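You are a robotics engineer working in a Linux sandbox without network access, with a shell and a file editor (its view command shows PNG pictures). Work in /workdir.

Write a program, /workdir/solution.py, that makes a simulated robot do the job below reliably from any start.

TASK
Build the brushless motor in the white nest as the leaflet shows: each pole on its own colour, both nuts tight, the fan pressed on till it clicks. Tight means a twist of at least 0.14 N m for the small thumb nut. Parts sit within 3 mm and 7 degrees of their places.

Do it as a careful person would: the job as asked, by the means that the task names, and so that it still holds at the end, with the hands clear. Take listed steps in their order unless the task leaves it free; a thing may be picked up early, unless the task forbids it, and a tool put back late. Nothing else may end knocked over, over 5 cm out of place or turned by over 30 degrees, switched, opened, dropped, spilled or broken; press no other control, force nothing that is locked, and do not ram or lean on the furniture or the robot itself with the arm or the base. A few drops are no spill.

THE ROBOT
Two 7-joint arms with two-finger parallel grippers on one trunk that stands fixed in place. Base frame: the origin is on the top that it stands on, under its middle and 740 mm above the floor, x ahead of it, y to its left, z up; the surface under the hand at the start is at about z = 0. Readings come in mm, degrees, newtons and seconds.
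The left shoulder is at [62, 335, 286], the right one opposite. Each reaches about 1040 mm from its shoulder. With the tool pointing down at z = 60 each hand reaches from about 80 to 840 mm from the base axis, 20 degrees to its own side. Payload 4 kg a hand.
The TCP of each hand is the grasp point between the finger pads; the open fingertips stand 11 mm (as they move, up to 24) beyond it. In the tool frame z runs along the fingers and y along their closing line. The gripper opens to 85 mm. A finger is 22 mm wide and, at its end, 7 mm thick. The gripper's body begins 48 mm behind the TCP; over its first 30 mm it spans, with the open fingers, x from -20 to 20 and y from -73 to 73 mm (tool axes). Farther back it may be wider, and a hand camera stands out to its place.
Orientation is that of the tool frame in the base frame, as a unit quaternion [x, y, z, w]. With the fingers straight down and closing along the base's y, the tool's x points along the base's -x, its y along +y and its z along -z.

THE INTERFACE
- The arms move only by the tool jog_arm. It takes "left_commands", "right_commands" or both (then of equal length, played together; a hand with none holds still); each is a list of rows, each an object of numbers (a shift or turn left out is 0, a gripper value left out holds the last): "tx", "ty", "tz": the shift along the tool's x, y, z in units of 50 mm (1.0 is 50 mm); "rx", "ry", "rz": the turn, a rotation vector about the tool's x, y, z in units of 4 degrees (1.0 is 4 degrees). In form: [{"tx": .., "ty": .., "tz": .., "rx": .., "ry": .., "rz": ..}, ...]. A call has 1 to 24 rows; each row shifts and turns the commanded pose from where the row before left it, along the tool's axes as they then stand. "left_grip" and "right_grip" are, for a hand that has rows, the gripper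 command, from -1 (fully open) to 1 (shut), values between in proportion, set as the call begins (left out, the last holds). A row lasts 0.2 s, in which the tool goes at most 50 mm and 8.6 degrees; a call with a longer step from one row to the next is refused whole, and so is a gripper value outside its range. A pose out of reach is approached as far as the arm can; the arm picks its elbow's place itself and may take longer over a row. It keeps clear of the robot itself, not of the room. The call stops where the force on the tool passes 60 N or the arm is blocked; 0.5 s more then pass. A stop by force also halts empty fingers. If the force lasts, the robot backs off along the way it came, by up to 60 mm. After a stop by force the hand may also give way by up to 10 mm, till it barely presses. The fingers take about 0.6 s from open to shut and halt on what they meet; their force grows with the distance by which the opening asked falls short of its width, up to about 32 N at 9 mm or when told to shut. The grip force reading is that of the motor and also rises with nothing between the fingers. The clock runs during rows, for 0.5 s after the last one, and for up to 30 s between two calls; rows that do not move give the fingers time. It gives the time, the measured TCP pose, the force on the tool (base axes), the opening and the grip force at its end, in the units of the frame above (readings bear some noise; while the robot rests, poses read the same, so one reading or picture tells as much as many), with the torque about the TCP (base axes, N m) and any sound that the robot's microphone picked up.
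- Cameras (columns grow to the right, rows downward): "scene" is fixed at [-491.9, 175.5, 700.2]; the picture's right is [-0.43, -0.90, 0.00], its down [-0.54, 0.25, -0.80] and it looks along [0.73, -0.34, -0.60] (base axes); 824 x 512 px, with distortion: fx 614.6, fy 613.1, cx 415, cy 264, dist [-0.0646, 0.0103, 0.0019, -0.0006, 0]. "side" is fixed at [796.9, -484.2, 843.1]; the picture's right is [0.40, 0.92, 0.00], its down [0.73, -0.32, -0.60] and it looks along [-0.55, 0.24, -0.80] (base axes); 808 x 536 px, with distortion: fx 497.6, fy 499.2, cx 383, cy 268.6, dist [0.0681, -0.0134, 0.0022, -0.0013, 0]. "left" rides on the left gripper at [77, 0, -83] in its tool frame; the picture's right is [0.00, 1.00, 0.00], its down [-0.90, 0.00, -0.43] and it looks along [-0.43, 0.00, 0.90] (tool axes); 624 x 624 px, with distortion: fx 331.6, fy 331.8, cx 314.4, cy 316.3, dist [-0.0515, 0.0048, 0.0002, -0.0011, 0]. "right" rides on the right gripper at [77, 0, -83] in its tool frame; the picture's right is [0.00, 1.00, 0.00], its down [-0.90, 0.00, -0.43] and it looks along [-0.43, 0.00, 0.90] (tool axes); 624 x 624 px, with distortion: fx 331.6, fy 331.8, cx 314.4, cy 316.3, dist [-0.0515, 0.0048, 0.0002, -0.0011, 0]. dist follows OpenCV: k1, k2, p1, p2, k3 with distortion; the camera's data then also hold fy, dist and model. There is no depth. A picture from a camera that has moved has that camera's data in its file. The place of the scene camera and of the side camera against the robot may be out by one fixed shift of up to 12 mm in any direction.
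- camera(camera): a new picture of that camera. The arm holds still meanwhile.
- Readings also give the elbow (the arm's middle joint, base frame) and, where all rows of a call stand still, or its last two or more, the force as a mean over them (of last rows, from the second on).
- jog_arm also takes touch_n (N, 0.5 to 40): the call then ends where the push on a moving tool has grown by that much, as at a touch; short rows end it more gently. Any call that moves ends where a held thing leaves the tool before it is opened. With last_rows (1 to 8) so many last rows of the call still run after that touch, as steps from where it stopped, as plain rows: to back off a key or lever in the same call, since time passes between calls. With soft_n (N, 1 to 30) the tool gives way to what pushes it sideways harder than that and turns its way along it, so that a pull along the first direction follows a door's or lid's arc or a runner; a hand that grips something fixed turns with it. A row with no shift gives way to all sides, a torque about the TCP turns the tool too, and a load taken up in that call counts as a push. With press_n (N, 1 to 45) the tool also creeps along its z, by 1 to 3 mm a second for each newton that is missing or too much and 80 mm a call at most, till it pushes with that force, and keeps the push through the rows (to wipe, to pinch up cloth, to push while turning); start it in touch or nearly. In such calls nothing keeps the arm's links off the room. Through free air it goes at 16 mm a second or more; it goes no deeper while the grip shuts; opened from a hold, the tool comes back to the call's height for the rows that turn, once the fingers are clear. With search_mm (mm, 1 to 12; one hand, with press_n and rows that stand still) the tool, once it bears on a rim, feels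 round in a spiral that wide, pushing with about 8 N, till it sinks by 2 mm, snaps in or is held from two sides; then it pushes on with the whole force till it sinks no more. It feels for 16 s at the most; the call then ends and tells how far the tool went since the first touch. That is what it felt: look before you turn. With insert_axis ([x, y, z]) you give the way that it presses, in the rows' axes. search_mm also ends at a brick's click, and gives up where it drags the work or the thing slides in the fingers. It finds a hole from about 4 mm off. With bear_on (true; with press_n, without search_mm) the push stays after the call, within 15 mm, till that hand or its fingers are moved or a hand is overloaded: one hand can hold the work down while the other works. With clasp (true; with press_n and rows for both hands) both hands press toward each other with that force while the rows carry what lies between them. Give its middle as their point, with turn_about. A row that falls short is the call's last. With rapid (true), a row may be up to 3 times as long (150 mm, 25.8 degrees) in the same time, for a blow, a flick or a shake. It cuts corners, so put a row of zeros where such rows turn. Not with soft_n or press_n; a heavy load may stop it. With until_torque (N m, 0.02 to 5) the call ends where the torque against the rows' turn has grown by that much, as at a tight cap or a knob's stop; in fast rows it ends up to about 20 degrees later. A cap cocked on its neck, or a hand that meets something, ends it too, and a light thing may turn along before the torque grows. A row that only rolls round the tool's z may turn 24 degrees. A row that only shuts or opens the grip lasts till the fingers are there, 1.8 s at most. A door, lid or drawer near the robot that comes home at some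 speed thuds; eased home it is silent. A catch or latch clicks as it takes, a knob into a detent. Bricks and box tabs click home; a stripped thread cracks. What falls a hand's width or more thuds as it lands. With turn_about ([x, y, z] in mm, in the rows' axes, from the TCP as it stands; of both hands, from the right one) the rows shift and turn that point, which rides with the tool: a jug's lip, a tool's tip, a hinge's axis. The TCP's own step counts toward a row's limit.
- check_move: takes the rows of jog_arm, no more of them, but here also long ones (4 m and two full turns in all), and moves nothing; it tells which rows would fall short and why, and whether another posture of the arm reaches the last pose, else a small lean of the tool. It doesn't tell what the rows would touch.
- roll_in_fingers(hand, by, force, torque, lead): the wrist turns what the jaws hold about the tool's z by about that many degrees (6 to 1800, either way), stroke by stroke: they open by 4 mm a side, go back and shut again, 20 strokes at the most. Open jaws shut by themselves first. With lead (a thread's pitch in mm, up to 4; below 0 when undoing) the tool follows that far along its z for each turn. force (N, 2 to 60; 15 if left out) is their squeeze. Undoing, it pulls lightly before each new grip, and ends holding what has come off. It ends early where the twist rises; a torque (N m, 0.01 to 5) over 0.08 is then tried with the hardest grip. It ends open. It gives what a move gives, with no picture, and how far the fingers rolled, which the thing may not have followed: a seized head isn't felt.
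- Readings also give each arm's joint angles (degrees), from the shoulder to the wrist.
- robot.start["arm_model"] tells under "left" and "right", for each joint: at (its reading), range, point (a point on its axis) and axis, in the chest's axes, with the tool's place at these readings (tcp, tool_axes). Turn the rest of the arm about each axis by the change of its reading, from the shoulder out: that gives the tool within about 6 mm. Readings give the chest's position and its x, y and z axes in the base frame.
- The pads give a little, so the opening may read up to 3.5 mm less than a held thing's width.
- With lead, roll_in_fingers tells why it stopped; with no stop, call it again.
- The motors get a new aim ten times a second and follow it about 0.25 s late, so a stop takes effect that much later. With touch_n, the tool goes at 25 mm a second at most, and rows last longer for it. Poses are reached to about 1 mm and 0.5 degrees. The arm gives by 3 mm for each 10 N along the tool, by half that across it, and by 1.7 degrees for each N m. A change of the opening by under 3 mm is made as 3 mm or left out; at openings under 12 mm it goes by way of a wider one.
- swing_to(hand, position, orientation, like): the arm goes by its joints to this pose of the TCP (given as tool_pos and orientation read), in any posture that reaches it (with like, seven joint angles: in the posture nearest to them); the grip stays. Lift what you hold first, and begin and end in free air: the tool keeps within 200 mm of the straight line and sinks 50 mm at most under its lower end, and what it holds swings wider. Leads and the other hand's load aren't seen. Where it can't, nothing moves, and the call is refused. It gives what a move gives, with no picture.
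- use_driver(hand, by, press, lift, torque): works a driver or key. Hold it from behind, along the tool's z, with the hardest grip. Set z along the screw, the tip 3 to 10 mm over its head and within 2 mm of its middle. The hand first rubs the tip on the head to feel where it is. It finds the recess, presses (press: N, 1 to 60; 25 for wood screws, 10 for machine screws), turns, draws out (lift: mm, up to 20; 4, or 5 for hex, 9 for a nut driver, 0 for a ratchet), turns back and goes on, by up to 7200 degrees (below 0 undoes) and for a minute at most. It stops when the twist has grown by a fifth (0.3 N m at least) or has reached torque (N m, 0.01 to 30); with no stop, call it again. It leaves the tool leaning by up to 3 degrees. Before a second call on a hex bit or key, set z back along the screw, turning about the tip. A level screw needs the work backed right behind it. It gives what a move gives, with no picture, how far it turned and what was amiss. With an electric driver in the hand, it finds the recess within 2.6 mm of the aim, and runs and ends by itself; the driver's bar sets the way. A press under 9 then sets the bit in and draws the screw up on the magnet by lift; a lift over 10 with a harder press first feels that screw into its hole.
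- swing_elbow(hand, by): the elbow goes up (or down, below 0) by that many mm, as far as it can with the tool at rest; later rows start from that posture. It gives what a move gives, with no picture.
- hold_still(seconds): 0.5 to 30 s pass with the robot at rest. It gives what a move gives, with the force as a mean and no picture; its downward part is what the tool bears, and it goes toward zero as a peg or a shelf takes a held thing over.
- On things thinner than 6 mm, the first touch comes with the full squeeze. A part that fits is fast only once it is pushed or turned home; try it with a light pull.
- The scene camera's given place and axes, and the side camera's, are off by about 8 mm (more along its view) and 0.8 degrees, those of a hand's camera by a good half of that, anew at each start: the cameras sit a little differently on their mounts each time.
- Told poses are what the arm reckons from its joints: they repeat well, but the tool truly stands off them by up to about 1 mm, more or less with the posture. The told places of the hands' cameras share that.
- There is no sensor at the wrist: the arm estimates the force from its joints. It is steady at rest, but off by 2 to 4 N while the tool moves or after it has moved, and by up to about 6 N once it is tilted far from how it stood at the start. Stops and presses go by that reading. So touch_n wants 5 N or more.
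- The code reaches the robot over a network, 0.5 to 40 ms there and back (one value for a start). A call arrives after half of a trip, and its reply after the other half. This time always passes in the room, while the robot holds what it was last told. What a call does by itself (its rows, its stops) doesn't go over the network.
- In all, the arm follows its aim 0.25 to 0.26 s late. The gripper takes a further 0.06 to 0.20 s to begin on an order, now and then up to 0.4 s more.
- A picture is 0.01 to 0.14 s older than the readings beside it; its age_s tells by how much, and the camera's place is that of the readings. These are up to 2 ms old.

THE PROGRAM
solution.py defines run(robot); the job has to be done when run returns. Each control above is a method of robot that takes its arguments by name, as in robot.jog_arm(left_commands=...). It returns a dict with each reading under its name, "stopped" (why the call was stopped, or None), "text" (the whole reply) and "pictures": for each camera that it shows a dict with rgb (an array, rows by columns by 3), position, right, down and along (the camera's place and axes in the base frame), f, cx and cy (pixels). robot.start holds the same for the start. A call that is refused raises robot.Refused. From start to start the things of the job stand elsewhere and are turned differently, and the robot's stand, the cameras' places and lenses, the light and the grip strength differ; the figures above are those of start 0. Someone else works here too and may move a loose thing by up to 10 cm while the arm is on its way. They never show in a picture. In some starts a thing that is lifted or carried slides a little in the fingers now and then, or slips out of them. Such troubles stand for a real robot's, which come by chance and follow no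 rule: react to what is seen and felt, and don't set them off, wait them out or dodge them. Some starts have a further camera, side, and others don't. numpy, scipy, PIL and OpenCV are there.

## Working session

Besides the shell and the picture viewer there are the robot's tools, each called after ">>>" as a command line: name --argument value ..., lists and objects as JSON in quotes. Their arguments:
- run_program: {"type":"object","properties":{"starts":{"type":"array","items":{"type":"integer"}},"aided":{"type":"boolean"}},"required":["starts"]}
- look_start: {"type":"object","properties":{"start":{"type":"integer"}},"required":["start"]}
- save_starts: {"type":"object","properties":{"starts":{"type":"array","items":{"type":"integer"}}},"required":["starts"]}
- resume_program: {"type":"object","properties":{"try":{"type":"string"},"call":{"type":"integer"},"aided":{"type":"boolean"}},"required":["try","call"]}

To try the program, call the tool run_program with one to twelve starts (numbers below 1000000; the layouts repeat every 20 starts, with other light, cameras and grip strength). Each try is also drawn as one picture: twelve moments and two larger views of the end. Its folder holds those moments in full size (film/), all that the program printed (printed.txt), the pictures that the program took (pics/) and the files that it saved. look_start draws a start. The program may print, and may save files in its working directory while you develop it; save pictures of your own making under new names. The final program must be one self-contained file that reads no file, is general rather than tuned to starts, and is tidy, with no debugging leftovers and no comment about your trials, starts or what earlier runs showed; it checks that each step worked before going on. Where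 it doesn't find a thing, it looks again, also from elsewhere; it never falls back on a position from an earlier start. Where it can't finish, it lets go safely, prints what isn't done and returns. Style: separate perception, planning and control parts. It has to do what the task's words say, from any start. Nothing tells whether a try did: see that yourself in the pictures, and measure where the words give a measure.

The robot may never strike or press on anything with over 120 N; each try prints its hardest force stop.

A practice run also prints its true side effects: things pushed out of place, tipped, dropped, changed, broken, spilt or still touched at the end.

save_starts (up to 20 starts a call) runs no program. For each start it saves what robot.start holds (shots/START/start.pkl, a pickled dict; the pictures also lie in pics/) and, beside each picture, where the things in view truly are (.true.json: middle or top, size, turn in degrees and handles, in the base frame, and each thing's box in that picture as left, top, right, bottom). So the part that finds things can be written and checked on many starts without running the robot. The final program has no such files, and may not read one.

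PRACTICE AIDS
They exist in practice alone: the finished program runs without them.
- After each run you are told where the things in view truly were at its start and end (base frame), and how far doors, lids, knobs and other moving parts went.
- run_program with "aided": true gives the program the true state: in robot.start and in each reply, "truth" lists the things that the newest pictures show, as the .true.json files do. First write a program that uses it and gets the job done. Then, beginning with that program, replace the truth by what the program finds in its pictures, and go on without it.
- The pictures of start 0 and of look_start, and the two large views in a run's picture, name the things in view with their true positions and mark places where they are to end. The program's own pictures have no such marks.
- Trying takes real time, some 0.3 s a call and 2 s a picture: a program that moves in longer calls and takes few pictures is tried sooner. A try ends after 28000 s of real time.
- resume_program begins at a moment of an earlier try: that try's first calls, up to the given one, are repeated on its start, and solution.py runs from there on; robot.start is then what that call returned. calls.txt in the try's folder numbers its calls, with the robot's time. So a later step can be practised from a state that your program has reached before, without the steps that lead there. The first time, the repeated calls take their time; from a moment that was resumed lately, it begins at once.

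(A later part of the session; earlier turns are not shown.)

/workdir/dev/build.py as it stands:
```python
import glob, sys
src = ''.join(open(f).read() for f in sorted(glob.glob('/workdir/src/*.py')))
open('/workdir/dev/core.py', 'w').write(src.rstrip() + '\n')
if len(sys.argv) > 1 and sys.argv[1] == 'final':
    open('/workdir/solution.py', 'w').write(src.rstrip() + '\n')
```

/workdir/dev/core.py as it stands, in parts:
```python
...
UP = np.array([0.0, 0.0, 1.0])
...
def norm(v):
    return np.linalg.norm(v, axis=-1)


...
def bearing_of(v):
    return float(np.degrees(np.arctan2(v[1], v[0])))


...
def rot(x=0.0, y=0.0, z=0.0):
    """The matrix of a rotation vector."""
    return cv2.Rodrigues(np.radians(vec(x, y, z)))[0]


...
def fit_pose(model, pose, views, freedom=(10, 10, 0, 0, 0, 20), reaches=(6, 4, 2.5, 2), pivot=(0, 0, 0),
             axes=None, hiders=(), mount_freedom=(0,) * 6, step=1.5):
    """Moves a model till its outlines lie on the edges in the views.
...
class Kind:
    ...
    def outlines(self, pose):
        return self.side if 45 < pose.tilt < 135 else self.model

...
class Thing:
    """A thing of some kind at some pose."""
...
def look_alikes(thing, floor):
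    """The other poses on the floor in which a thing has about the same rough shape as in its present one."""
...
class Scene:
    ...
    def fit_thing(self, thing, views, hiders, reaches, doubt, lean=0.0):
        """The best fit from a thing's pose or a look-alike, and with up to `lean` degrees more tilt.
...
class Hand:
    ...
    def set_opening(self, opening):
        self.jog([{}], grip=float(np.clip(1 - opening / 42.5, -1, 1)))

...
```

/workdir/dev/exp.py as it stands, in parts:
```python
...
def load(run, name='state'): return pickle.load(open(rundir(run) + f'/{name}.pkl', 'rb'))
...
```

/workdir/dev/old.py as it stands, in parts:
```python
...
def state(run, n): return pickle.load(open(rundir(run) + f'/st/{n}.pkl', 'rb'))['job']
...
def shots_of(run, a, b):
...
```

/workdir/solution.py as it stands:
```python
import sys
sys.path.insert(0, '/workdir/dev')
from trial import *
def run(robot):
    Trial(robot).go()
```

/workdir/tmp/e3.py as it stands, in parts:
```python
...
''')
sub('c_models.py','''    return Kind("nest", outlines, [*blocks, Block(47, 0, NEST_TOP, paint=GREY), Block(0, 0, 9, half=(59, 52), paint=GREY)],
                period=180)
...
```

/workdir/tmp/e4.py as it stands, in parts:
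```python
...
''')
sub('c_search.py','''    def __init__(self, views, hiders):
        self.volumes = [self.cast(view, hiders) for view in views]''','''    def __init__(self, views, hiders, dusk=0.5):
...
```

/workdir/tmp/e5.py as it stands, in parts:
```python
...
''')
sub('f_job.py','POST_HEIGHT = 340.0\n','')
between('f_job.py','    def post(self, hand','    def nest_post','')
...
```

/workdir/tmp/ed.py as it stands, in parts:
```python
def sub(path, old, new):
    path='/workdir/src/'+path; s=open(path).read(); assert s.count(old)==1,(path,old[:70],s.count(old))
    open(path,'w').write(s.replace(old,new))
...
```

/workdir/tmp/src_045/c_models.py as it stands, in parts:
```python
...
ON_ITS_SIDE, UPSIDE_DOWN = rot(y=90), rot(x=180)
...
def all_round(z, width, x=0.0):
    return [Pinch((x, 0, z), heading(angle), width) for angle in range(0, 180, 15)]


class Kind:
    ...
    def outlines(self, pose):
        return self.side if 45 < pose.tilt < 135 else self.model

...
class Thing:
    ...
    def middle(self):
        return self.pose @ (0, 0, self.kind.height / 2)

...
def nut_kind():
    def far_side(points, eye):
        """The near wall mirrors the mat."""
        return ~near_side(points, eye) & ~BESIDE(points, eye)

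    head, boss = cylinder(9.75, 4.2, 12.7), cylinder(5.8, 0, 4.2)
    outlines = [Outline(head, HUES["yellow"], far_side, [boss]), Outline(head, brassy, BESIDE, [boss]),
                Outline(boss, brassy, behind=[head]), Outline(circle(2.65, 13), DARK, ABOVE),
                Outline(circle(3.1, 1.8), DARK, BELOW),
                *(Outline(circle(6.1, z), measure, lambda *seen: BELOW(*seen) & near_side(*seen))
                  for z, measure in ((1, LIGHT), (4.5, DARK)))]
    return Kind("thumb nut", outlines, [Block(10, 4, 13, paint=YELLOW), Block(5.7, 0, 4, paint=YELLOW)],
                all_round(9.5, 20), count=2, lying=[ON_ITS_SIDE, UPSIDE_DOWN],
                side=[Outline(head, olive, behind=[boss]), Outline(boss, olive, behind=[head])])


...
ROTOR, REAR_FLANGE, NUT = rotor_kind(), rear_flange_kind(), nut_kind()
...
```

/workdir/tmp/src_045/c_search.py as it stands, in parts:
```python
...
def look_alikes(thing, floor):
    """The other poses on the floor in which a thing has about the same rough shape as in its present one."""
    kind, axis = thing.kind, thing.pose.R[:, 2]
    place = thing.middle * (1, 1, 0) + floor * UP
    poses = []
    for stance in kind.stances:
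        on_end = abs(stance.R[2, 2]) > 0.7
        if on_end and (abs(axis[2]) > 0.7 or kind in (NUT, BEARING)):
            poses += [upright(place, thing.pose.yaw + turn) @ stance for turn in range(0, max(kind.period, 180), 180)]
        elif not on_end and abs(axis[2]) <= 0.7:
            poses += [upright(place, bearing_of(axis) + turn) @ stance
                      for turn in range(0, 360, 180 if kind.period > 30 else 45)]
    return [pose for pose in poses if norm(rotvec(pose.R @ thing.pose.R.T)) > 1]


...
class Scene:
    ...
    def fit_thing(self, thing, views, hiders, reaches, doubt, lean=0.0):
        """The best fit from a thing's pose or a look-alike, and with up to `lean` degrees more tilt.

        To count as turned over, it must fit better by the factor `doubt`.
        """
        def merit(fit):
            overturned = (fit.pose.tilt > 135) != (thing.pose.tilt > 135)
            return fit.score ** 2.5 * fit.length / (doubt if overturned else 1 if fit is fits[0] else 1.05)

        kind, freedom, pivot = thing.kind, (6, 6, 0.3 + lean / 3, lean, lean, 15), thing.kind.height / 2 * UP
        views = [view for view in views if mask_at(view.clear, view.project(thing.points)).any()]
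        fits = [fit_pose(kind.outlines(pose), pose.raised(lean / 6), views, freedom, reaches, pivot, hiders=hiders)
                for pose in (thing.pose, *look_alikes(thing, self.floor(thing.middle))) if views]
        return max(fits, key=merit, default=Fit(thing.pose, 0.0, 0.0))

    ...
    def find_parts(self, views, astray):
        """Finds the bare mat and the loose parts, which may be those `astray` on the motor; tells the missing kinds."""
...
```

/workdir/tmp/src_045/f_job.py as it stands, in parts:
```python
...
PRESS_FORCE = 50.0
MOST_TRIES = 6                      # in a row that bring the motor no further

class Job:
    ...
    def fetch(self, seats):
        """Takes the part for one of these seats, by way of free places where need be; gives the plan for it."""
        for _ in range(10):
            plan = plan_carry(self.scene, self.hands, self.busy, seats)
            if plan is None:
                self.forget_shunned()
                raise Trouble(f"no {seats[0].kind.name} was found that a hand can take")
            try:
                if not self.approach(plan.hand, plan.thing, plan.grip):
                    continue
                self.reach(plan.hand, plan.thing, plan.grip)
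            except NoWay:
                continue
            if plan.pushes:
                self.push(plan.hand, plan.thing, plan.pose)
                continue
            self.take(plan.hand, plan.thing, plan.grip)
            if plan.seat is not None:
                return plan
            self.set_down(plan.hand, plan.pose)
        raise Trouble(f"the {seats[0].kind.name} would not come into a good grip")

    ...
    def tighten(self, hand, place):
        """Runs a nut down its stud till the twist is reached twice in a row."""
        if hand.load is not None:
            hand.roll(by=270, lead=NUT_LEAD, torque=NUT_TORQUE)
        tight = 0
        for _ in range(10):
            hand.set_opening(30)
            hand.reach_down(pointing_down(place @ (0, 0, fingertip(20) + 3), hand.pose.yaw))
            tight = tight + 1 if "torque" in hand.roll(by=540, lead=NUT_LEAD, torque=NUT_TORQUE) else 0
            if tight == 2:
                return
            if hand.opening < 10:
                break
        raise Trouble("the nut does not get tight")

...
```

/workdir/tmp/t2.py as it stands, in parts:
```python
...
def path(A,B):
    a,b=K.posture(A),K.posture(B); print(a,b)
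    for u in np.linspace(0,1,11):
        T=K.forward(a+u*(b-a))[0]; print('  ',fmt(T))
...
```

```bash
cd /workdir; cat dev/old.py; cat tmp/ed.py; ls runs/048_start307/st | head -50 | tr '\n' ' '; grep -n "Trouble\|nut" runs/048_start307/log.txt | tail -40 | cut -c1-200
```

```text
"""offline access to a practice run without shots.pkl"""
from drops import *
import json
def state(run, n): return pickle.load(open(rundir(run) + f'/st/{n}.pkl', 'rb'))['job']
def views_of(run, job, a, b):
    d = rundir(run); rows = {int(l.split()[0]): l for l in open(d + '/moves.txt')}; out = []
    calls = [k for k in range(1, max(rows) + 2) if k not in rows]
    files = sorted((f for f in glob.glob(d + '/pics/*.json') if not os.path.basename(f).startswith('000')), key=lambda f: int(os.path.basename(f).split('_')[0]))
    for n, f in zip(calls, files):
        if a <= n <= b:
            side = f[:-5].split('_')[-1]; pic = json.load(open(f)); pic['rgb'] = cv2.imread(f[:-5] + '.png')[..., ::-1].copy(); m = job.hands[side == 'right'].mount
            last = rows[max(k for k in rows if k < n and rows[k].split()[2] == side[0])]
            v = View(pic, m, camera_pose(pic) @ m.told.inv, float(re.search(r' w (\S+)', last).group(1))); v.n = n; v.side = side; out.append(v)
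    return out
def seats_of(job, name): return [s for seats in job.steps for s in seats if s.kind.name == name]
def shots_of(run, a, b):
    d = rundir(run); L = pickle.load(open(d + '/light.pkl', 'rb')); out = []
    files = sorted((f for f in glob.glob(d + '/pics/*.json') if not os.path.basename(f).startswith('000')), key=lambda f: int(os.path.basename(f).split('_')[0]))
    mounts = {}
    for (n, side, pose, opening, true, truth), f in zip(L['shots'], files):
        if a <= n <= b:
            pic = json.load(open(f)); pic['rgb'] = cv2.imread(f[:-5] + '.png')[..., ::-1].copy()
            m = mounts.setdefault(side, Mount(pose.inv @ camera_pose(pic))); m.true = true
            v = View(pic, m, pose, opening); v.n, v.side, v.truth = n, side, truth; out.append(v)
    return out
def fits_of(run, n): return [f for f in pickle.load(open(rundir(run) + '/light.pkl', 'rb'))['fits'] if f['n'] == n]
def sub(path, old, new):
    path='/workdir/src/'+path; s=open(path).read(); assert s.count(old)==1,(path,old[:70],s.count(old))
    open(path,'w').write(s.replace(old,new))
def between(path, a, b, new):
    path='/workdir/src/'+path; s=open(path).read(); i=s.index(a); j=s.index(b,i) if b else len(s)
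    open(path,'w').write(s[:i]+new+s[j:])
112.pkl 135.pkl 157.pkl 179.pkl 204.pkl 230.pkl 275.pkl 296.pkl 324.pkl 345.pkl 404.pkl 426.pkl 436.pkl 481.pkl 493.pkl 540.pkl 570.pkl 615.pkl 632.pkl 679.pkl 696.pkl 70.pkl 742.pkl 764.pkl 125:    446 inspect thumb nut None s0.20 truth-est [ 111.  -246.4  -97.6] dyaw 0 tilt 0
128:--- 481 t820 thumb nut r [ 410. -232.    7.] pitch 0 lev1 w20/36 c9
129:    484 look thumb nut: [ 0.3 -0.4  0. ] 2deg s1.00 l106 truth-est [ 0.8 -0.4  0.4] dyaw 0 tilt 0
131:    491 measure_load thumb nut: [-0.2 -0.1  0. ] -0.0deg s1.00 l92
133:PRINT 493 Trouble: the thumb nut slipped out of the fingers
135:    503 inspect thumb nut None s0.14 truth-est [ 103.3 -223.9  -95.6] dyaw 0 tilt 46
136:    503 inspect thumb nut None s0.21 truth-est [ 103.9 -151.9  -95.6] dyaw 0 tilt 46
139:--- 540 t963 thumb nut l [ 400. -138.    7.] pitch 0 lev1 w20/36 c9
140:    543 look thumb nut: [ 0.1 -1.4 -0. ] 5deg s0.57 l112 truth-est [2.  1.9 2.5] dyaw 0 tilt 46
142:    550 measure_load thumb nut: [ 1.2 -0.9  0. ] -0.0deg s0.27 l96
143:    553 measure_load thumb nut: [ 0.  -0.   2.4] 0.0deg s0.32 l94
144:    553 measure_load thumb nut: [ 0.4 -0.   1.9] 0.0deg s0.35 l94
145:    553 measure_load thumb nut: [0.6 0.  2.4] -0.0deg s0.16 l94
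153:PRINT 570 Trouble: the nut does not get tight
155:    580 inspect thumb nut None s0.15 truth-est [  18.9 -172.5  -93.6] dyaw 0 tilt 180
156:    580 inspect thumb nut None s0.22 truth-est [  19.  -100.5  -93.6] dyaw 0 tilt 180
159:--- 615 t1242 thumb nut l [ 224. -273.    7.] pitch 0 lev1 w20/36 c11
160:    623 look thumb nut: [ 0.4 -1.3  0. ] 1deg s0.76 l105 truth-est [ 0.4 -0.1  0.4] dyaw 0 tilt 0
162:    630 measure_load thumb nut: [0.1 0.1 0. ] 0.1deg s0.86 l88
164:PRINT 632 Trouble: the thumb nut slipped out of the fingers
166:    642 inspect thumb nut None s0.16 truth-est [  18.9 -172.6  -93.6] dyaw 0 tilt 180
167:    642 inspect thumb nut None s0.18 truth-est [  19.  -100.6  -93.6] dyaw 0 tilt 180
169:parts 679 missing [] lying [('thumb nut', array([319., -87.,  11.]))]
170:--- 679 t1408 thumb nut l [ 233. -262.    7.] pitch 0 lev1 w20/36 c11
171:    687 look thumb nut: [ 0.4 -0.2  0.1] 1deg s0.81 l104 truth-est [ 0.7 -0.5  0.2] dyaw 0 tilt 0
173:    694 measure_load thumb nut: [-0.1  0.   0. ] 0.0deg s0.90 l90
175:PRINT 696 Trouble: the thumb nut slipped out of the fingers
177:    706 inspect thumb nut None s0.14 truth-est [ -58.2 -158.7  -96.5] dyaw 0 tilt 177
178:    706 inspect thumb nut None s0.18 truth-est [  26.1 -103.7  -93.5] dyaw 0 tilt 180
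181:--- 742 t1566 thumb nut r [242. -73.   6.] pitch 0 lev1 w20/36 c9
182:    746 look thumb nut: [-0.5 -0.1 13.1] 180deg s0.59 l183 truth-est [0.5 0.2 1.5] dyaw 0 tilt 177
183:--- 746 t1603 thumb nut r [325. -90.  10.] pitch 0 lev1 w20/36 c24
184:    749 look thumb nut: [ 0.3 -0.3 13.1] 180deg s0.61 l183 truth-est [ 0.7 -0.1  0.5] dyaw 0 tilt 180
185:--- 749 t1636 thumb nut r [242. -73.   6.] -> stop [153. -26.  10.] tilt 90 pitch -20 lev1 w20/36 c73
186:    752 look thumb nut: [-0.4  0.2  0.1] 178deg s0.77 l154 truth-est [0.9 0.1 1.4] dyaw 0 tilt 177
187:--- 752 t1678 thumb nut r [241. -73.   7.] -> stop [ 96. 102.  10.] tilt 90 pitch -20 lev1 w20/36 c69
188:    755 look thumb nut: [-0.1  0.5  0.1] 0deg s0.75 l159 truth-est [ 1.  -0.4  1.4] dyaw 0 tilt 177
190:    762 measure_load thumb nut: [ 0.1 -0.   0. ] -0.0deg s0.66 l224
192:PRINT 764 Trouble: the thumb nut slipped out of the fingers
194:PRINT 769 Not done: thumb nut, thumb nut, fan
```

```bash
cd /workdir; cat dev/off.py; cat tmp/x8.py; cat dev/trial.py | head -120
```

```text
import sys; sys.path.insert(0,'/workdir/dev'); sys.path.insert(0,'/workdir/tmp')
from dbg import *
from tr import truth
from t5 import kind_of, truth_scene
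def load_raw(n, calibrated=True):
    d = pickle.load(open(glob.glob(f'/workdir/runs/02[89]_start{n}')[0] + '/raw.pkl', 'rb'))
    M = {}
    for s, (p, R, p2, R2) in d['mounts'].items():
        M[s] = Mount(Pose(p, R))
        if calibrated: M[s].true = Pose(p2, R2)
    V = []
    for r in d['raw']:
        pic = dict(rgb=r['rgb'], f=r['lens'][0,0], fy=r['lens'][1,1], cx=r['lens'][0,2], cy=r['lens'][1,2], dist=r['dist'], position=[0,0,0], right=[1,0,0], down=[0,1,0], along=[0,0,1])
        v = View(pic, M[r['side']], Pose(r['p'], r['R']), r['opening']); v.tag = r['tag']; v.side = r['side']; V.append(v)
    arms = [Kinematics(d['start'], k) for k in ('left', 'right')]
    return V, truth_scene(truth(n % 20), arms), d, arms
import sys,time; sys.path.insert(0,'/workdir/dev')
from off import *
ims=[]
for n in map(int,sys.argv[1:]):
  V,ts,d,arms=load_raw(n); S=[v for v in V if v.tag=='survey']; t0=time.time()
  sc=Scene(ts.shoulders); sc.nest,sc.leaflet=ts.nest,ts.leaflet
  miss=sc.find_parts(S,[]); out=''
  for th in sc.loose:
    m=min((t for t in ts.loose if t.kind is th.kind),key=lambda t:norm(t.middle-th.middle)); e=th.middle-m.middle
    dy=wrap(th.pose.yaw-m.pose.yaw,th.kind.period) if th.stands and th.kind.period>30 else 0
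    if norm(e)>2.5 or abs(dy)>5 or th.stands!=m.stands: out+=f' {th.kind.name}{e.round(1)}{dy:.0f}'
  print(n,f'{time.time()-t0:.1f}s',[k.name for k in miss] or '',out,[(b.pose.p[:2].round().tolist(),b.half.round().tolist()) for b in sc.bins],flush=True)
  im=np.dstack([sc.bare*200]*3).astype(np.uint8)
  for b in sc.bins: im[b.distance(grid_places()+UP)<0,0]=255
  ims.append(cv2.resize(np.ascontiguousarray(im[::-1,::-1]),None,fx=.4,fy=.4,interpolation=cv2.INTER_AREA))
save(ims,5)
"""Runs core.Job with logs; the job itself never sees the truth."""
from dbg import *
import core, sys, re, time, copyreg, traceback
sys.path.insert(0, '/workdir/tmp')
ALL = {k.name: k for k in vars(core).values() if isinstance(k, Kind)} | {k.name: k for k in KINDS}
def kind_named(n): return ALL[n]
copyreg.pickle(Kind, lambda k: (kind_named, (k.name,)))
class Spy(Counter):
    t = 0
    def __getattr__(s, name):
        f = Counter.__getattr__(s, name)
        def call(**k):
            r = f(**k)
            if name == 'roll_in_fingers' and not os.path.exists('roll.txt'): open('roll.txt', 'w').write(str(list(r)) + r['text'])
            if name != 'camera':
                s.t = r['time_s']
                side = k.get('hand') or ('left' if 'left_commands' in k else 'right')
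                opts = {a: (round(v, 2) if isinstance(v, float) else v) for a, v in k.items() if not a.endswith('commands') and a not in ('hand', 'position', 'orientation', 'like')}
                line = f"{s.n} {name[:5]} {side[0]} {opts or ''} at {np.array(r[side + '_tool_pos'])} F {np.array(r[side + '_wrist_force'])} w {r[side + '_gripper_width']} t {r['time_s']} {(r['stopped'] or '')[:90]} {r.get('heard') or ''}"
                with open('moves.txt', 'a') as o: print(line, file=o)
                if r.get('heard') or (r['stopped'] and 'touch_n' not in k): log('  !', line[:260])
            return r
        return call
def near_truth(spy, thing):
    key = thing.kind.name.split(); c = [t for t in spy.truth or [] if key[-1] in t['name'] and (key[-1] not in ('pole', 'flange') or key[0] in t['name'])]
    return min(c, key=lambda t: norm(np.array(t['centre']) - thing.middle), default=None)
def vs_truth(spy, thing):
    t = near_truth(spy, thing)
    if t is None: return ''
    dy = wrap(t['yaw'] - thing.pose.yaw, thing.kind.period) if thing.kind.period >= 30 and thing.stands else 0
    return f"truth-est {(np.array(t['centre']) - thing.middle).round(1)} dyaw {dy:.0f} tilt {t['tilt']:.0f}"
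class Trial:
    def __init__(s, robot, state=None, cls=Job):
        s.spy = spy = Spy(robot); s.shots = []; s.fits = []; s.t0 = time.time()
        if state:
            st = pickle.load(open(state, 'rb')); s.job = st['job']; s.job.__class__ = cls; spy.n = st['n']; s.job.robot = spy
            for h in s.job.hands: h.robot = spy
        else: s.job = cls(spy)
        look = Hand.look
        def spy_look(h):
            v = look(h); v.n = spy.n; v.side = h.side; s.shots.append((spy.n, h.side, h.pose, h.opening, h.mount.true, spy.truth)); return v
        Hand.look = spy_look
        fit0 = core.fit_pose; s.quiet = 0; s.recent = []; s.best = lambda: f's{max(s.recent):.2f}'
        def spy_fit(model, pose, views, *a, **k):
            f = fit0(model, pose, views, *a, **k)
            s.last = f'{((f.pose.p - pose.p) @ upright((0,0,0), views[0].tool.yaw).R).round(1)} {wrap(f.pose.yaw - pose.yaw):.1f}deg s{f.score:.2f} l{f.length:.0f}' if len(views) else ''; s.recent.append(f.score)
            if not s.quiet and len(views) == 1:
                v = views[0]; name = ([q.name for q in ALL.values() if q.model is model or q.side is model] + ['model'])[0]
                who = sys._getframe(1).f_code.co_name.replace('fit_from', 'measure_load')
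                if who == 'fit_level': return f
                s.fits.append(dict(n=v.n, name=name, who=who, start=pose, pose=f.pose, score=f.score, length=f.length, hiders=k.get('hiders', ())))
                if who != 'fit_thing' and who != '<listcomp>':
                    log(f'    {v.n} {who} {name}: {((f.pose.p - pose.p) @ upright((0,0,0), v.tool.yaw).R).round(1)} {wrap(f.pose.yaw - pose.yaw):.1f}deg s{f.score:.2f} l{f.length:.0f}')
            return f
        core.fit_pose = spy_fit
        ft = Scene.fit_thing
        def spy_ft(sc, thing, views, *a, **k):
            f = ft(sc, thing, views, *a, **k)
            if not s.quiet: log(f'    {views[0].n} look {thing.kind.name}: {(f.pose.p - thing.pose.p).round(1)} {norm(rotvec(f.pose.R @ thing.pose.R.T)):.0f}deg s{f.score:.2f} l{f.length:.0f}', vs_truth(spy, Thing(thing.kind, f.pose)))
            return f
        Scene.fit_thing = spy_ft
        def wrap_method(owner, name, before=None, after=None, quiet=False):
            if not hasattr(owner, name): return
            f = getattr(owner, name)
            def g(*a, **k):
                if before: before(*a, **k)
                s.quiet += quiet
                try: r = f(*a, **k)
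                finally: s.quiet -= quiet
                if after: after(r, *a, **k)
                return r
            setattr(owner, name, g)
        s.wrap = wrap_method
        wrap_method(Scene, 'find_parts', quiet=True, after=lambda r, sc, v, k: log('parts', spy.n, 'missing', [k.name for k in r], 'lying', [(t.kind.name, t.middle.round()) for t in sc.loose if not t.stands]))
        wrap_method(Scene, 'find_nest_and_leaflet', quiet=True)
        wrap_method(Job, 'calibrate', after=lambda r, j, h, v: log('calib', h.side, h.nest.p.round(1), (h.mount.true.p - h.mount.told.p).round(1), len(r)))
        wrap_method(core, 'plan_carry', after=lambda p, *a: p and log(f"--- {spy.n} t{spy.t:.0f} {p.thing.kind.name} {p.hand.side[0]} {p.thing.middle.round()} " + ('' if p.seat else f'-> stop {p.pose.p.round()} tilt {p.pose.tilt:.0f} ') + f"pitch {p.grip.pitch} lev{p.grip.level:.0f} w{p.grip.pinch.width}/{p.grip.opening:.0f} c{p.cost:.0f}"))
        wrap_method(Job, 'fetch', before=lambda j, seats: s.save())
        wrap_method(Job, 'get_free', before=lambda j: spy.n and (s.save(), log('FREE', spy.n)))
        wrap_method(Job, 'straighten', before=lambda j, h, seat, n: log('STRAIGHTEN', spy.n, seat.kind.name))
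        wrap_method(core, 'pocket_colours', after=lambda r, *a: log('pockets', r))
        wrap_method(core, 'shows_in_place', quiet=True, after=lambda r, k, p, v: log(f'    {spy.n} check {k.name} {r} {s.last}', vs_truth(spy, Thing(k, p))) if not r or k.count == 1 or k is NUT else None)
        wrap_method(core, 'find_over', quiet=True, after=lambda r, k, p, h, v: log(f'    {spy.n} inspect {k.name}', None if r is None else f'{(r.p - p.p).round(1)} tilt {r.tilt:.1f} d{displacement(k, r, p):.1f}', s.best(), vs_truth(spy, Thing(k, p))), before=lambda *a: s.recent.clear())
        wrap_method(Hand, 'close_on', after=lambda r, h, w: log(f'    {spy.n} width {h.opening}'))
        s.goal = None
        wrap_method(Job, 'lower', before=lambda j, h, seat, pose, *a: setattr(s, 'goal', pose @ h.load.pose.inv), after=lambda *a: setattr(s, 'goal', None))
        wrap_method(Hand, 'feel_down', after=lambda r, h, *a, **k: log(f"    {spy.n} feel {'hit' if r else 'free'} {((h.pose.p - s.goal.p) @ upright((0,0,0), h.pose.yaw).R).round(1) if s.goal else h.pose.p} F{h.force.round()}"))
        wrap_method(Hand, 'push_to', after=lambda r, h, g, *a, **k: log(f"    {spy.n} pushed by {r:.1f} {(h.pose.p - g.p).round(1)} F{h.force.round()}"))
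        wrap_method(Hand, 'roll', after=lambda r, h, *a, **k: log(f"    {spy.n} roll z {h.pose.p[2]:.1f} yaw {h.pose.yaw:.0f} {r[:60]}", {k: v for k, v in h.reply.items() if 'roll' in k or 'turn' in k}))
        core.print = lambda *a: (log('PRINT', spy.n, *a), print(spy.n, *a))
    def save(s):
        j = s.job; j.robot = None
        keep = [h.reply for h in j.hands]
        for h in j.hands: h.robot = None; h.reply = {k: v for k, v in h.reply.items() if k != 'pictures'}
        os.makedirs('st', exist_ok=True); pickle.dump(dict(job=j, n=s.spy.n), open(f'st/{s.spy.n}.pkl', 'wb'))
        j.robot = s.spy
        for h, r in zip(j.hands, keep): h.robot = s.spy; h.reply = r
    def end(s):
        pickle.dump(dict(shots=s.shots, fits=s.fits), open('light.pkl', 'wb'))
        log(f'END {s.spy.n} t{s.spy.t:.0f} real {time.time() - s.t0:.0f}')
    def go(s, f=None):
        try: (f or s.job.build)()
        except Exception: log(traceback.format_exc()); print('CRASH')
        s.end()
```

```bash
cd /workdir; cat > tmp/e46.py <<'EOF'
import sys; sys.path.insert(0,'/workdir/tmp')
from ed import *
sub('f_job.py', 'MOST_TRIES = 6                      #', 'MOST_TRIES = 15                     #')
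sub('c_models.py', 'all_round(9.5, 20), count=2, lying=[ON_ITS_SIDE, UPSIDE_DOWN],', 'all_round(7.2, 20), count=2, lying=[ON_ITS_SIDE, UPSIDE_DOWN, rot(y=45)],')
sub('c_models.py', 'if 45 < pose.tilt < 135 else', 'if 60 < pose.tilt < 135 else')
sub('c_search.py', 'on_end = abs(stance.R[2, 2]) > 0.7\n', 'on_end = abs(stance.R[2, 2]) > 0.9\n')
sub('c_search.py', 'elif not on_end and abs(axis[2]) <= 0.7:', 'elif not on_end and (abs(axis[2]) <= 0.8 or stance.tilt < 60):')
sub('f_job.py', '''        for _ in range(10):
            hand.set_opening(30)
''', '''        for _ in range(10):
            hand.set_opening(30)
''')
EOF
python3 tmp/e46.py; python3 dev/build.py; cat > tmp/z1.py <<'EOF'
import sys; sys.path.insert(0,'/workdir/dev')
from old import *
import core, time
run='048_start307'
for st,a,b in ((540,505,540),(615,582,615),(679,645,679),(742,708,742),(481,447,481)):
    job=state(run,st); sc=job.scene
    V=shots_of(run,a,b)
    tr=[(np.round(t['centre']),round(t['tilt']),round(t['yaw'])) for v in V for t in (v.truth or []) if 'nut' in t['name']]
    print(st,len(V),{(tuple(c),t,y) for c,t,y in tr})
    sc.loose=[t for t in sc.loose if t.kind is not NUT]
    t0=time.time(); sc.find_parts(V,[])
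    for t in sc.loose:
        if t.kind is NUT: print('   found',t.middle.round(1),round(t.pose.tilt),round(bearing_of(t.pose.R[:,2])),f'{time.time()-t0:.0f}s')
EOF
python3 tmp/z1.py 2>&1 | sed 's/np.float64//g' | cut -c1-300
```

```text
540 16 {(((402.0), (-138.0), (9.0)), 46, -111), (((225.0), (-274.0), (7.0)), 0, 73)}
   found [ 224.  -273.5    6.6] 0 0 33s
   found [ 401.3 -137.9    9. ] 45 -142 33s
615 16 {(((319.0), (-87.0), (11.0)), 180, -152), (((225.0), (-274.0), (7.0)), 0, 73)}
   found [ 224.2 -272.6    6.6] 0 0 29s
   found [319.1 -87.4  10.6] 180 -145 29s
679 16 {(((234.0), (-263.0), (7.0)), 0, 73), (((319.0), (-87.0), (11.0)), 180, -152)}
   found [ 232.8 -262.3    6.7] 0 0 20s
   found [318.9 -87.1  10.6] 180 -89 20s
742 16 {(((326.0), (-90.0), (11.0)), 180, -140), (((242.0), (-73.0), (8.0)), 177, -75)}
   found [242.  -73.2   6.4] 0 0 26s
   found [325.1 -89.6  10.4] 0 0 26s
481 16 {(((411.0), (-233.0), (7.0)), 0, 148), (((225.0), (-274.0), (7.0)), 0, 73)}
   found [ 224.2 -273.     6.7] 0 0 18s
   found [ 409.9 -232.1    6.6] 0 0 18s
```

```bash
cd /workdir; diff -r src tmp/src_045
```

```text
diff -r src/c_models.py tmp/src_045/c_models.py
43c43
<         return self.side if 60 < pose.tilt < 135 else self.model
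---
>         return self.side if 45 < pose.tilt < 135 else self.model
211c211
<                 all_round(7.2, 20), count=2, lying=[ON_ITS_SIDE, UPSIDE_DOWN, rot(y=45)],
---
>                 all_round(9.5, 20), count=2, lying=[ON_ITS_SIDE, UPSIDE_DOWN],
diff -r src/c_search.py tmp/src_045/c_search.py
105c105
<         on_end = abs(stance.R[2, 2]) > 0.9
---
>         on_end = abs(stance.R[2, 2]) > 0.7
108c108
<         elif not on_end and (abs(axis[2]) <= 0.8 or stance.tilt < 60):
---
>         elif not on_end and abs(axis[2]) <= 0.7:
diff -r src/f_job.py tmp/src_045/f_job.py
15c15
< MOST_TRIES = 15                     # in a row that bring the motor no further
---
> MOST_TRIES = 6                      # in a row that bring the motor no further
```

```bash
cd /workdir; cat > tmp/e47.py <<'EOF'
import sys; sys.path.insert(0,'/workdir/tmp')
from ed import *
sub('f_job.py', '''            if tight == 2:
                return
            if hand.opening < 10:
                break
''', '''            if hand.opening < NUT.width:        # the fingers found no nut there
                break
            if tight == 2:
                return
''')
EOF
python3 tmp/e47.py; python3 dev/build.py; grep -h " roll " runs/048_*/moves.txt | awk '{for(i=1;i<=NF;i++) if($i=="w") print $(i+1)}' | sort -n | uniq -c | tr '\n' ';'; grep -h "roll" runs/048_*/moves.txt | sed 's/.* w \([0-9.]*\) .*/\1/' | sort -n | uniq -c | tr '\n' ';'
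cat > tmp/z2.py <<'EOF'
import sys; sys.path.insert(0,'/workdir/dev')
from old import *
import core, time
for d in sorted(glob.glob('/workdir/runs/04[5-8]_start*')):
    run=os.path.basename(d)
    if not os.path.exists(d+'/light.pkl'): continue
    L=pickle.load(open(d+'/light.pkl','rb'))
    ns={}
    for f in L['fits']:
        if f['name']=='thumb nut' and f['who'] in('fit_thing','<listcomp>'): ns.setdefault(f['n'],f)
    for n,f in ns.items():
        v=shots_of(run,n,n)[0]
        sts=sorted(int(os.path.basename(p)[:-4]) for p in glob.glob(d+'/st/*.pkl'))
        sc=state(run,max(s for s in sts if s<=n)).scene
        th=Thing(NUT,f['start'])
        fit=sc.fit_thing(th,[v],f['hiders'],(12,8,5,3,2),1.3)
        tr=min((t for t in v.truth if 'nut' in t['name']),key=lambda t:norm(np.array(t['centre'])-th.middle),default=None)
        print(run,n,f'start tilt {th.pose.tilt:.0f} -> {fit.pose.tilt:.0f} s{fit.score:.2f}', 'truth',tr and round(tr['tilt']))
EOF
timeout 300 python3 tmp/z2.py 2>&1 | tail -60
```

```text
      2 0.0;      1 12.9;     20 29.2;     15 29.5;     11 29.6;      7 29.7;      1 30.0;      1 30.2;      1 30.3;      2 30.4;      2 30.5;048_start236 569 start tilt 0 -> 0 s1.00 truth 0
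048_start236 621 start tilt 0 -> 0 s0.97 truth 0
048_start301 466 start tilt 0 -> 0 s1.00 truth 0
048_start301 517 start tilt 0 -> 0 s1.00 truth 0
048_start301 539 start tilt 0 -> 0 s1.00 truth 0
048_start305 435 start tilt 0 -> 0 s0.97 truth 0
048_start305 486 start tilt 0 -> 0 s0.91 truth 0
048_start307 430 start tilt 0 -> 45 s0.69 truth 0
048_start307 484 start tilt 0 -> 0 s1.00 truth 0
048_start307 543 start tilt 0 -> 45 s1.00 truth 46
048_start307 623 start tilt 0 -> 0 s0.76 truth 0
048_start307 687 start tilt 0 -> 0 s0.81 truth 0
048_start307 746 start tilt 0 -> 45 s0.69 truth 177
048_start307 749 start tilt 0 -> 180 s0.61 truth 180
048_start307 752 start tilt 180 -> 180 s0.77 truth 177
048_start307 755 start tilt 180 -> 180 s0.75 truth 177
048_start338 579 start tilt 0 -> 0 s1.00 truth 0
048_start338 630 start tilt 0 -> 0 s1.00 truth 0
048_start352 497 start tilt 0 -> 0 s0.99 truth 0
048_start352 548 start tilt 0 -> 0 s0.94 truth 0
048_start352 607 start tilt 180 -> 180 s0.70 truth 180
048_start352 630 start tilt 90 -> 90 s0.92 truth 90
048_start352 633 start tilt 90 -> 90 s0.92 truth 90
048_start352 690 start tilt 0 -> 0 s1.00 truth 0
```

```bash
cd /workdir; cat > tmp/z3.py <<'EOF'
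import sys; sys.path.insert(0,'/workdir/dev')
from old import *
import core, time
for d in sorted(glob.glob('/workdir/runs/04[0-8]_start*')):
    run=os.path.basename(d)
    if not os.path.exists(d+'/light.pkl'): continue
    L=pickle.load(open(d+'/light.pkl','rb'))
    ns={}
    for f in L['fits']:
        if f['name']=='thumb nut' and f['who'] in('fit_thing','<listcomp>'): ns.setdefault(f['n'],f)
    for n,f in ns.items():
        v=shots_of(run,n,n)[0]
        th=Thing(NUT,f['start']); best={}
        for pose in (th.pose,*look_alikes(th,th.bottom)):
            fit=fit_pose(NUT.outlines(pose),pose,[v],(6,6,.3,0,0,15),(12,8,5,3,2),6.5*UP,hiders=f['hiders'])
            k=round(pose.tilt); m=fit.score**2.5*fit.length
            if m>best.get(k,(0,))[0]: best[k]=(m,fit.score,fit.length)
        tr=min((t for t in v.truth or [] if 'nut' in t['name']),key=lambda t:norm(np.array(t['centre'])-th.middle),default=None)
        if tr and (round(tr['tilt'])>5 or best.get(45,(0,))[0]>0.4*best.get(0,(0,))[0]): print(run,n,f'start {th.pose.tilt:.0f} truth',tr and round(tr['tilt']),' | '.join(f'{k}: m{m:.0f} s{s:.2f} l{l:.0f}' for k,(m,s,l) in sorted(best.items())))
EOF
timeout 500 python3 tmp/z3.py 2>&1 | tail -60
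```

```text
040_start189 585 start 0 truth 0 0: m95 s0.98 l99 | 45: m60 s0.81 l102 | 180: m12 s0.34 l178
040_start189 643 start 0 truth 0 0: m92 s1.00 l92 | 45: m67 s0.84 l104 | 180: m18 s0.40 l171
040_start189 716 start 0 truth 0 0: m97 s0.99 l100 | 45: m86 s0.93 l104 | 180: m26 s0.47 l168
040_start193 662 start 0 truth 0 0: m102 s1.00 l102 | 45: m73 s0.84 l112 | 180: m22 s0.43 l177
040_start193 722 start 0 truth 0 0: m98 s0.99 l102 | 45: m104 s0.97 l111 | 180: m23 s0.45 l171
040_start193 782 start 0 truth 0 0: m102 s1.00 l102 | 45: m89 s0.93 l106 | 180: m29 s0.49 l174
040_start193 858 start 0 truth 0 0: m93 s1.00 l93 | 45: m64 s0.82 l106 | 180: m15 s0.38 l174
042_start201 383 start 0 truth 0 0: m96 s1.00 l96 | 45: m46 s0.73 l100 | 180: m14 s0.37 l165
042_start201 455 start 0 truth 0 0: m96 s1.00 l96 | 45: m76 s0.90 l100 | 180: m16 s0.39 l165
042_start201 517 start 0 truth 0 0: m88 s1.00 l88 | 45: m69 s0.85 l102 | 180: m16 s0.39 l165
042_start204 499 start 0 truth 0 0: m91 s0.96 l102 | 45: m43 s0.71 l102 | 180: m13 s0.35 l180
042_start204 553 start 0 truth 0 0: m105 s1.00 l105 | 45: m82 s0.89 l110 | 180: m21 s0.42 l183
042_start209 412 start 0 truth 0 0: m100 s1.00 l100 | 45: m81 s0.90 l105 | 180: m25 s0.46 l172
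042_start209 483 start 0 truth 0 0: m90 s0.96 l100 | 45: m49 s0.74 l104 | 180: m11 s0.33 l177
042_start213 471 start 0 truth 0 0: m115 s0.99 l118 | 45: m81 s0.85 l122 | 180: m21 s0.42 l188
042_start213 522 start 0 truth 0 0: m111 s1.00 l111 | 45: m69 s0.80 l120 | 180: m12 s0.34 l178
042_start214 776 start 0 truth 0 0: m104 s1.00 l104 | 45: m95 s0.93 l112 | 180: m27 s0.46 l190
042_start214 827 start 0 truth 0 0: m101 s0.99 l105 | 45: m70 s0.82 l116 | 180: m14 s0.35 l188
042_start217 521 start 0 truth 0 0: m103 s0.99 l106 | 45: m79 s0.89 l106 | 180: m17 s0.40 l170
042_start217 571 start 0 truth 0 0: m106 s1.00 l106 | 45: m86 s0.88 l117 | 180: m23 s0.44 l180
043_start200 431 start 0 truth 0 0: m104 s1.00 l104 | 45: m87 s0.92 l108 | 180: m18 s0.40 l180
043_start200 486 start 0 truth 0 0: m98 s1.00 l98 | 45: m88 s0.90 l116 | 180: m13 s0.36 l171
043_start202 696 start 0 truth 0 0: m100 s1.00 l100 | 45: m83 s0.93 l100 | 180: m24 s0.45 l172
043_start202 760 start 0 truth 0 0: m92 s1.00 l92 | 45: m87 s0.93 l105 | 180: m25 s0.46 l172
043_start202 811 start 90 truth 90 0: m18 s0.53 l88 | 45: m36 s0.65 l104 | 90: m104 s0.99 l108 | 180: m5 s0.27 l146
043_start202 834 start 0 truth 0 0: m93 s1.00 l93 | 45: m57 s0.80 l99 | 180: m17 s0.40 l172
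043_start205 447 start 0 truth 0 0: m109 s0.99 l112 | 45: m70 s0.85 l106 | 180: m12 s0.34 l177
043_start205 497 start 0 truth 0 0: m104 s1.00 l104 | 45: m91 s0.94 l105 | 180: m13 s0.36 l168
043_start206 392 start 0 truth 0 0: m98 s0.99 l102 | 45: m90 s0.91 l114 | 180: m16 s0.38 l178
043_start206 445 start 0 truth 0 0: m104 s1.00 l104 | 45: m74 s0.85 l111 | 180: m15 s0.36 l190
043_start207 454 start 0 truth 0 0: m104 s1.00 l104 | 45: m68 s0.83 l108 | 180: m9 s0.30 l186
043_start207 505 start 0 truth 0 0: m101 s0.95 l116 | 45: m95 s0.93 l112 | 180: m24 s0.45 l178
043_start216 731 start 0 truth 0 0: m106 s1.00 l106 | 45: m73 s0.83 l116 | 180: m22 s0.43 l177
043_start216 783 start 0 truth 0 0: m99 s0.97 l106 | 45: m63 s0.79 l114 | 180: m11 s0.33 l177
048_start236 569 start 0 truth 0 0: m108 s1.00 l108 | 45: m73 s0.88 l100 | 180: m16 s0.38 l172
048_start236 621 start 0 truth 0 0: m93 s0.97 l100 | 45: m67 s0.82 l110 | 180: m17 s0.39 l172
048_start301 466 start 0 truth 0 0: m102 s1.00 l102 | 45: m85 s0.89 l112 | 180: m19 s0.41 l174
048_start301 517 start 0 truth 0 0: m112 s1.00 l112 | 45: m53 s0.75 l108 | 180: m29 s0.48 l182
048_start301 539 start 0 truth 0 0: m100 s1.00 l100 | 45: m92 s0.94 l106 | 180: m24 s0.44 l184
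048_start305 435 start 0 truth 0 0: m101 s0.97 l108 | 45: m61 s0.77 l117 | 180: m14 s0.36 l182
048_start305 486 start 0 truth 0 0: m84 s0.91 l105 | 45: m55 s0.77 l105 | 180: m13 s0.35 l180
048_start307 430 start 0 truth 0 0: m37 s0.66 l105 | 45: m48 s0.75 l100 | 180: m7 s0.28 l176
048_start307 484 start 0 truth 0 0: m106 s1.00 l106 | 45: m54 s0.75 l110 | 180: m15 s0.37 l183
048_start307 543 start 0 truth 46 0: m28 s0.57 l112 | 45: m112 s1.00 l112 | 180: m10 s0.31 l177
048_start307 623 start 0 truth 0 0: m52 s0.76 l105 | 45: m43 s0.68 l110 | 180: m9 s0.30 l174
048_start307 687 start 0 truth 0 0: m61 s0.81 l104 | 45: m46 s0.70 l111 | 180: m11 s0.33 l178
048_start307 746 start 0 truth 177 0: m33 s0.64 l100 | 45: m41 s0.67 l112 | 180: m51 s0.60 l183
048_start307 749 start 0 truth 180 0: m35 s0.63 l110 | 45: m34 s0.65 l102 | 180: m72 s0.68 l190
048_start307 752 start 180 truth 177 0: m8 s0.36 l99 | 45: m22 s0.49 l128 | 180: m76 s0.75 l156
048_start307 755 start 180 truth 177 0: m16 s0.45 l112 | 45: m31 s0.57 l126 | 180: m81 s0.76 l159
048_start338 579 start 0 truth 0 0: m88 s1.00 l88 | 45: m72 s0.87 l102 | 180: m14 s0.38 l168
048_start338 630 start 0 truth 0 0: m88 s1.00 l88 | 45: m84 s0.90 l108 | 180: m19 s0.42 l166
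048_start352 497 start 0 truth 0 0: m104 s0.99 l108 | 45: m74 s0.83 l117 | 180: m15 s0.37 l183
048_start352 548 start 0 truth 0 0: m94 s0.94 l108 | 45: m58 s0.76 l117 | 180: m13 s0.34 l183
048_start352 607 start 180 truth 180 0: m13 s0.40 l123 | 45: m23 s0.46 l160 | 180: m77 s0.70 l186
048_start352 630 start 90 truth 90 0: m22 s0.46 l154 | 45: m32 s0.60 l116 | 90: m114 s0.92 l142 | 180: m8 s0.27 l207
048_start352 633 start 90 truth 90 0: m26 s0.50 l152 | 45: m52 s0.69 l134 | 90: m114 s0.92 l142 | 180: m10 s0.29 l220
048_start352 690 start 0 truth 0 0: m108 s1.00 l108 | 45: m57 s0.76 l112 | 180: m11 s0.32 l182
```

```bash
cd /workdir; cat > tmp/e48.py <<'EOF'
import sys; sys.path.insert(0,'/workdir/tmp')
from ed import *
sub('c_search.py', '''        To count as turned over, it must fit better by the factor `doubt`.
        """
        def merit(fit):
            overturned = (fit.pose.tilt > 135) != (thing.pose.tilt > 135)
            return fit.score ** 2.5 * fit.length / (doubt if overturned else 1 if fit is fits[0] else 1.05)
''', '''        To count as turned over, it must fit better by the factor `doubt`. A nut that leans on its
        boss must fit much better, since those outlines also suit an upright one fairly well.
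        """
        def merit(fit):
            overturned = (fit.pose.tilt > 135) != (thing.pose.tilt > 135)
            handicap = doubt if overturned else 1 if fit is fits[0] else 1.05
            return fit.score ** 2.5 * fit.length / (2.3 if kind is NUT and 30 < fit.pose.tilt < 60 else handicap)
''')
EOF
python3 tmp/e48.py; python3 dev/build.py; (timeout 280 python3 tmp/z2.py 2>&1 | grep -v "0 -> 0 .* truth 0") & timeout 280 python3 tmp/z1.py 2>&1 | sed 's/np.float64//g' | cut -c1-200; wait
```

```text
048_start307 543 start tilt 0 -> 45 s1.00 truth 46
048_start307 746 start tilt 0 -> 180 s0.59 truth 177
048_start307 749 start tilt 0 -> 180 s0.61 truth 180
048_start307 752 start tilt 180 -> 180 s0.77 truth 177
048_start307 755 start tilt 180 -> 180 s0.75 truth 177
048_start352 607 start tilt 180 -> 180 s0.70 truth 180
048_start352 630 start tilt 90 -> 90 s0.92 truth 90
048_start352 633 start tilt 90 -> 90 s0.92 truth 90
540 16 {(((402.0), (-138.0), (9.0)), 46, -111), (((225.0), (-274.0), (7.0)), 0, 73)}
   found [ 224.  -273.5    6.6] 0 0 39s
   found [ 401.3 -137.9    9. ] 45 -142 39s
615 16 {(((319.0), (-87.0), (11.0)), 180, -152), (((225.0), (-274.0), (7.0)), 0, 73)}
   found [ 224.2 -272.6    6.6] 0 0 32s
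   found [318.6 -86.7   7.9] 8 -47 32s
679 16 {(((234.0), (-263.0), (7.0)), 0, 73), (((319.0), (-87.0), (11.0)), 180, -152)}
   found [ 232.8 -262.3    6.7] 0 0 25s
   found [318.9 -87.1  10.6] 180 -89 25s
742 16 {(((326.0), (-90.0), (11.0)), 180, -140), (((242.0), (-73.0), (8.0)), 177, -75)}
   found [242.  -73.2   6.4] 0 0 28s
   found [325.1 -89.6  10.4] 0 0 28s
481 16 {(((411.0), (-233.0), (7.0)), 0, 148), (((225.0), (-274.0), (7.0)), 0, 73)}
   found [ 224.2 -273.     6.7] 0 0 24s
   found [ 409.9 -232.1    6.6] 0 0 24s
```

```bash
cd /workdir; (timeout 200 python3 tmp/x8.py 79 76 67 | cut -c1-150) & timeout 200 python3 tmp/x8.py 60 63 72 | cut -c1-150; wait; python3 tmp/unused.py; python3 dev/build.py final; awk 'length>120' solution.py | wc -l; cp -r src tmp/src_049; cp solution.py tmp/solution_049.py; head -30 solution.py
```

```text
60 30.7s   [([256.0, 470.0], [88.0, 126.0]), ([-48.0, 707.0], [51.0, 110.0])]
63 42.3s   [([715.0, 548.0], [136.0, 73.0]), ([715.0, -445.0], [123.0, 73.0])]
72 38.6s   [([715.0, 444.0], [122.0, 73.0]), ([714.0, -550.0], [136.0, 74.0])]
79 63.3s   [([716.0, 550.0], [136.0, 72.0]), ([719.0, -447.0], [74.0, 122.0])]
76 47.7s   [([741.0, 63.0], [47.0, 81.0]), ([94.0, -621.0], [144.0, 91.0])]
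67 50.1s   [([715.0, 521.0], [107.0, 73.0]), ([715.0, -445.0], [123.0, 73.0])]
unused def run
0
"""Builds the brushless motor in the white nest, step by step as the leaflet shows.

The file has five parts: geometry, perception, planning, control and the job itself.
Lengths are in mm and angles in degrees; places are in the robot's base frame.
"""
import contextlib
import copy
import functools
import heapq
import itertools

import cv2
import numpy as np
from scipy import ndimage
from scipy.spatial.transform import Rotation

# ======================================================================================
# Geometry: poses and simple shapes
# ======================================================================================

UP = np.array([0.0, 0.0, 1.0])


def vec(*values):
    return np.array(values, float)


def norm(v):
    return np.linalg.norm(v, axis=-1)
```

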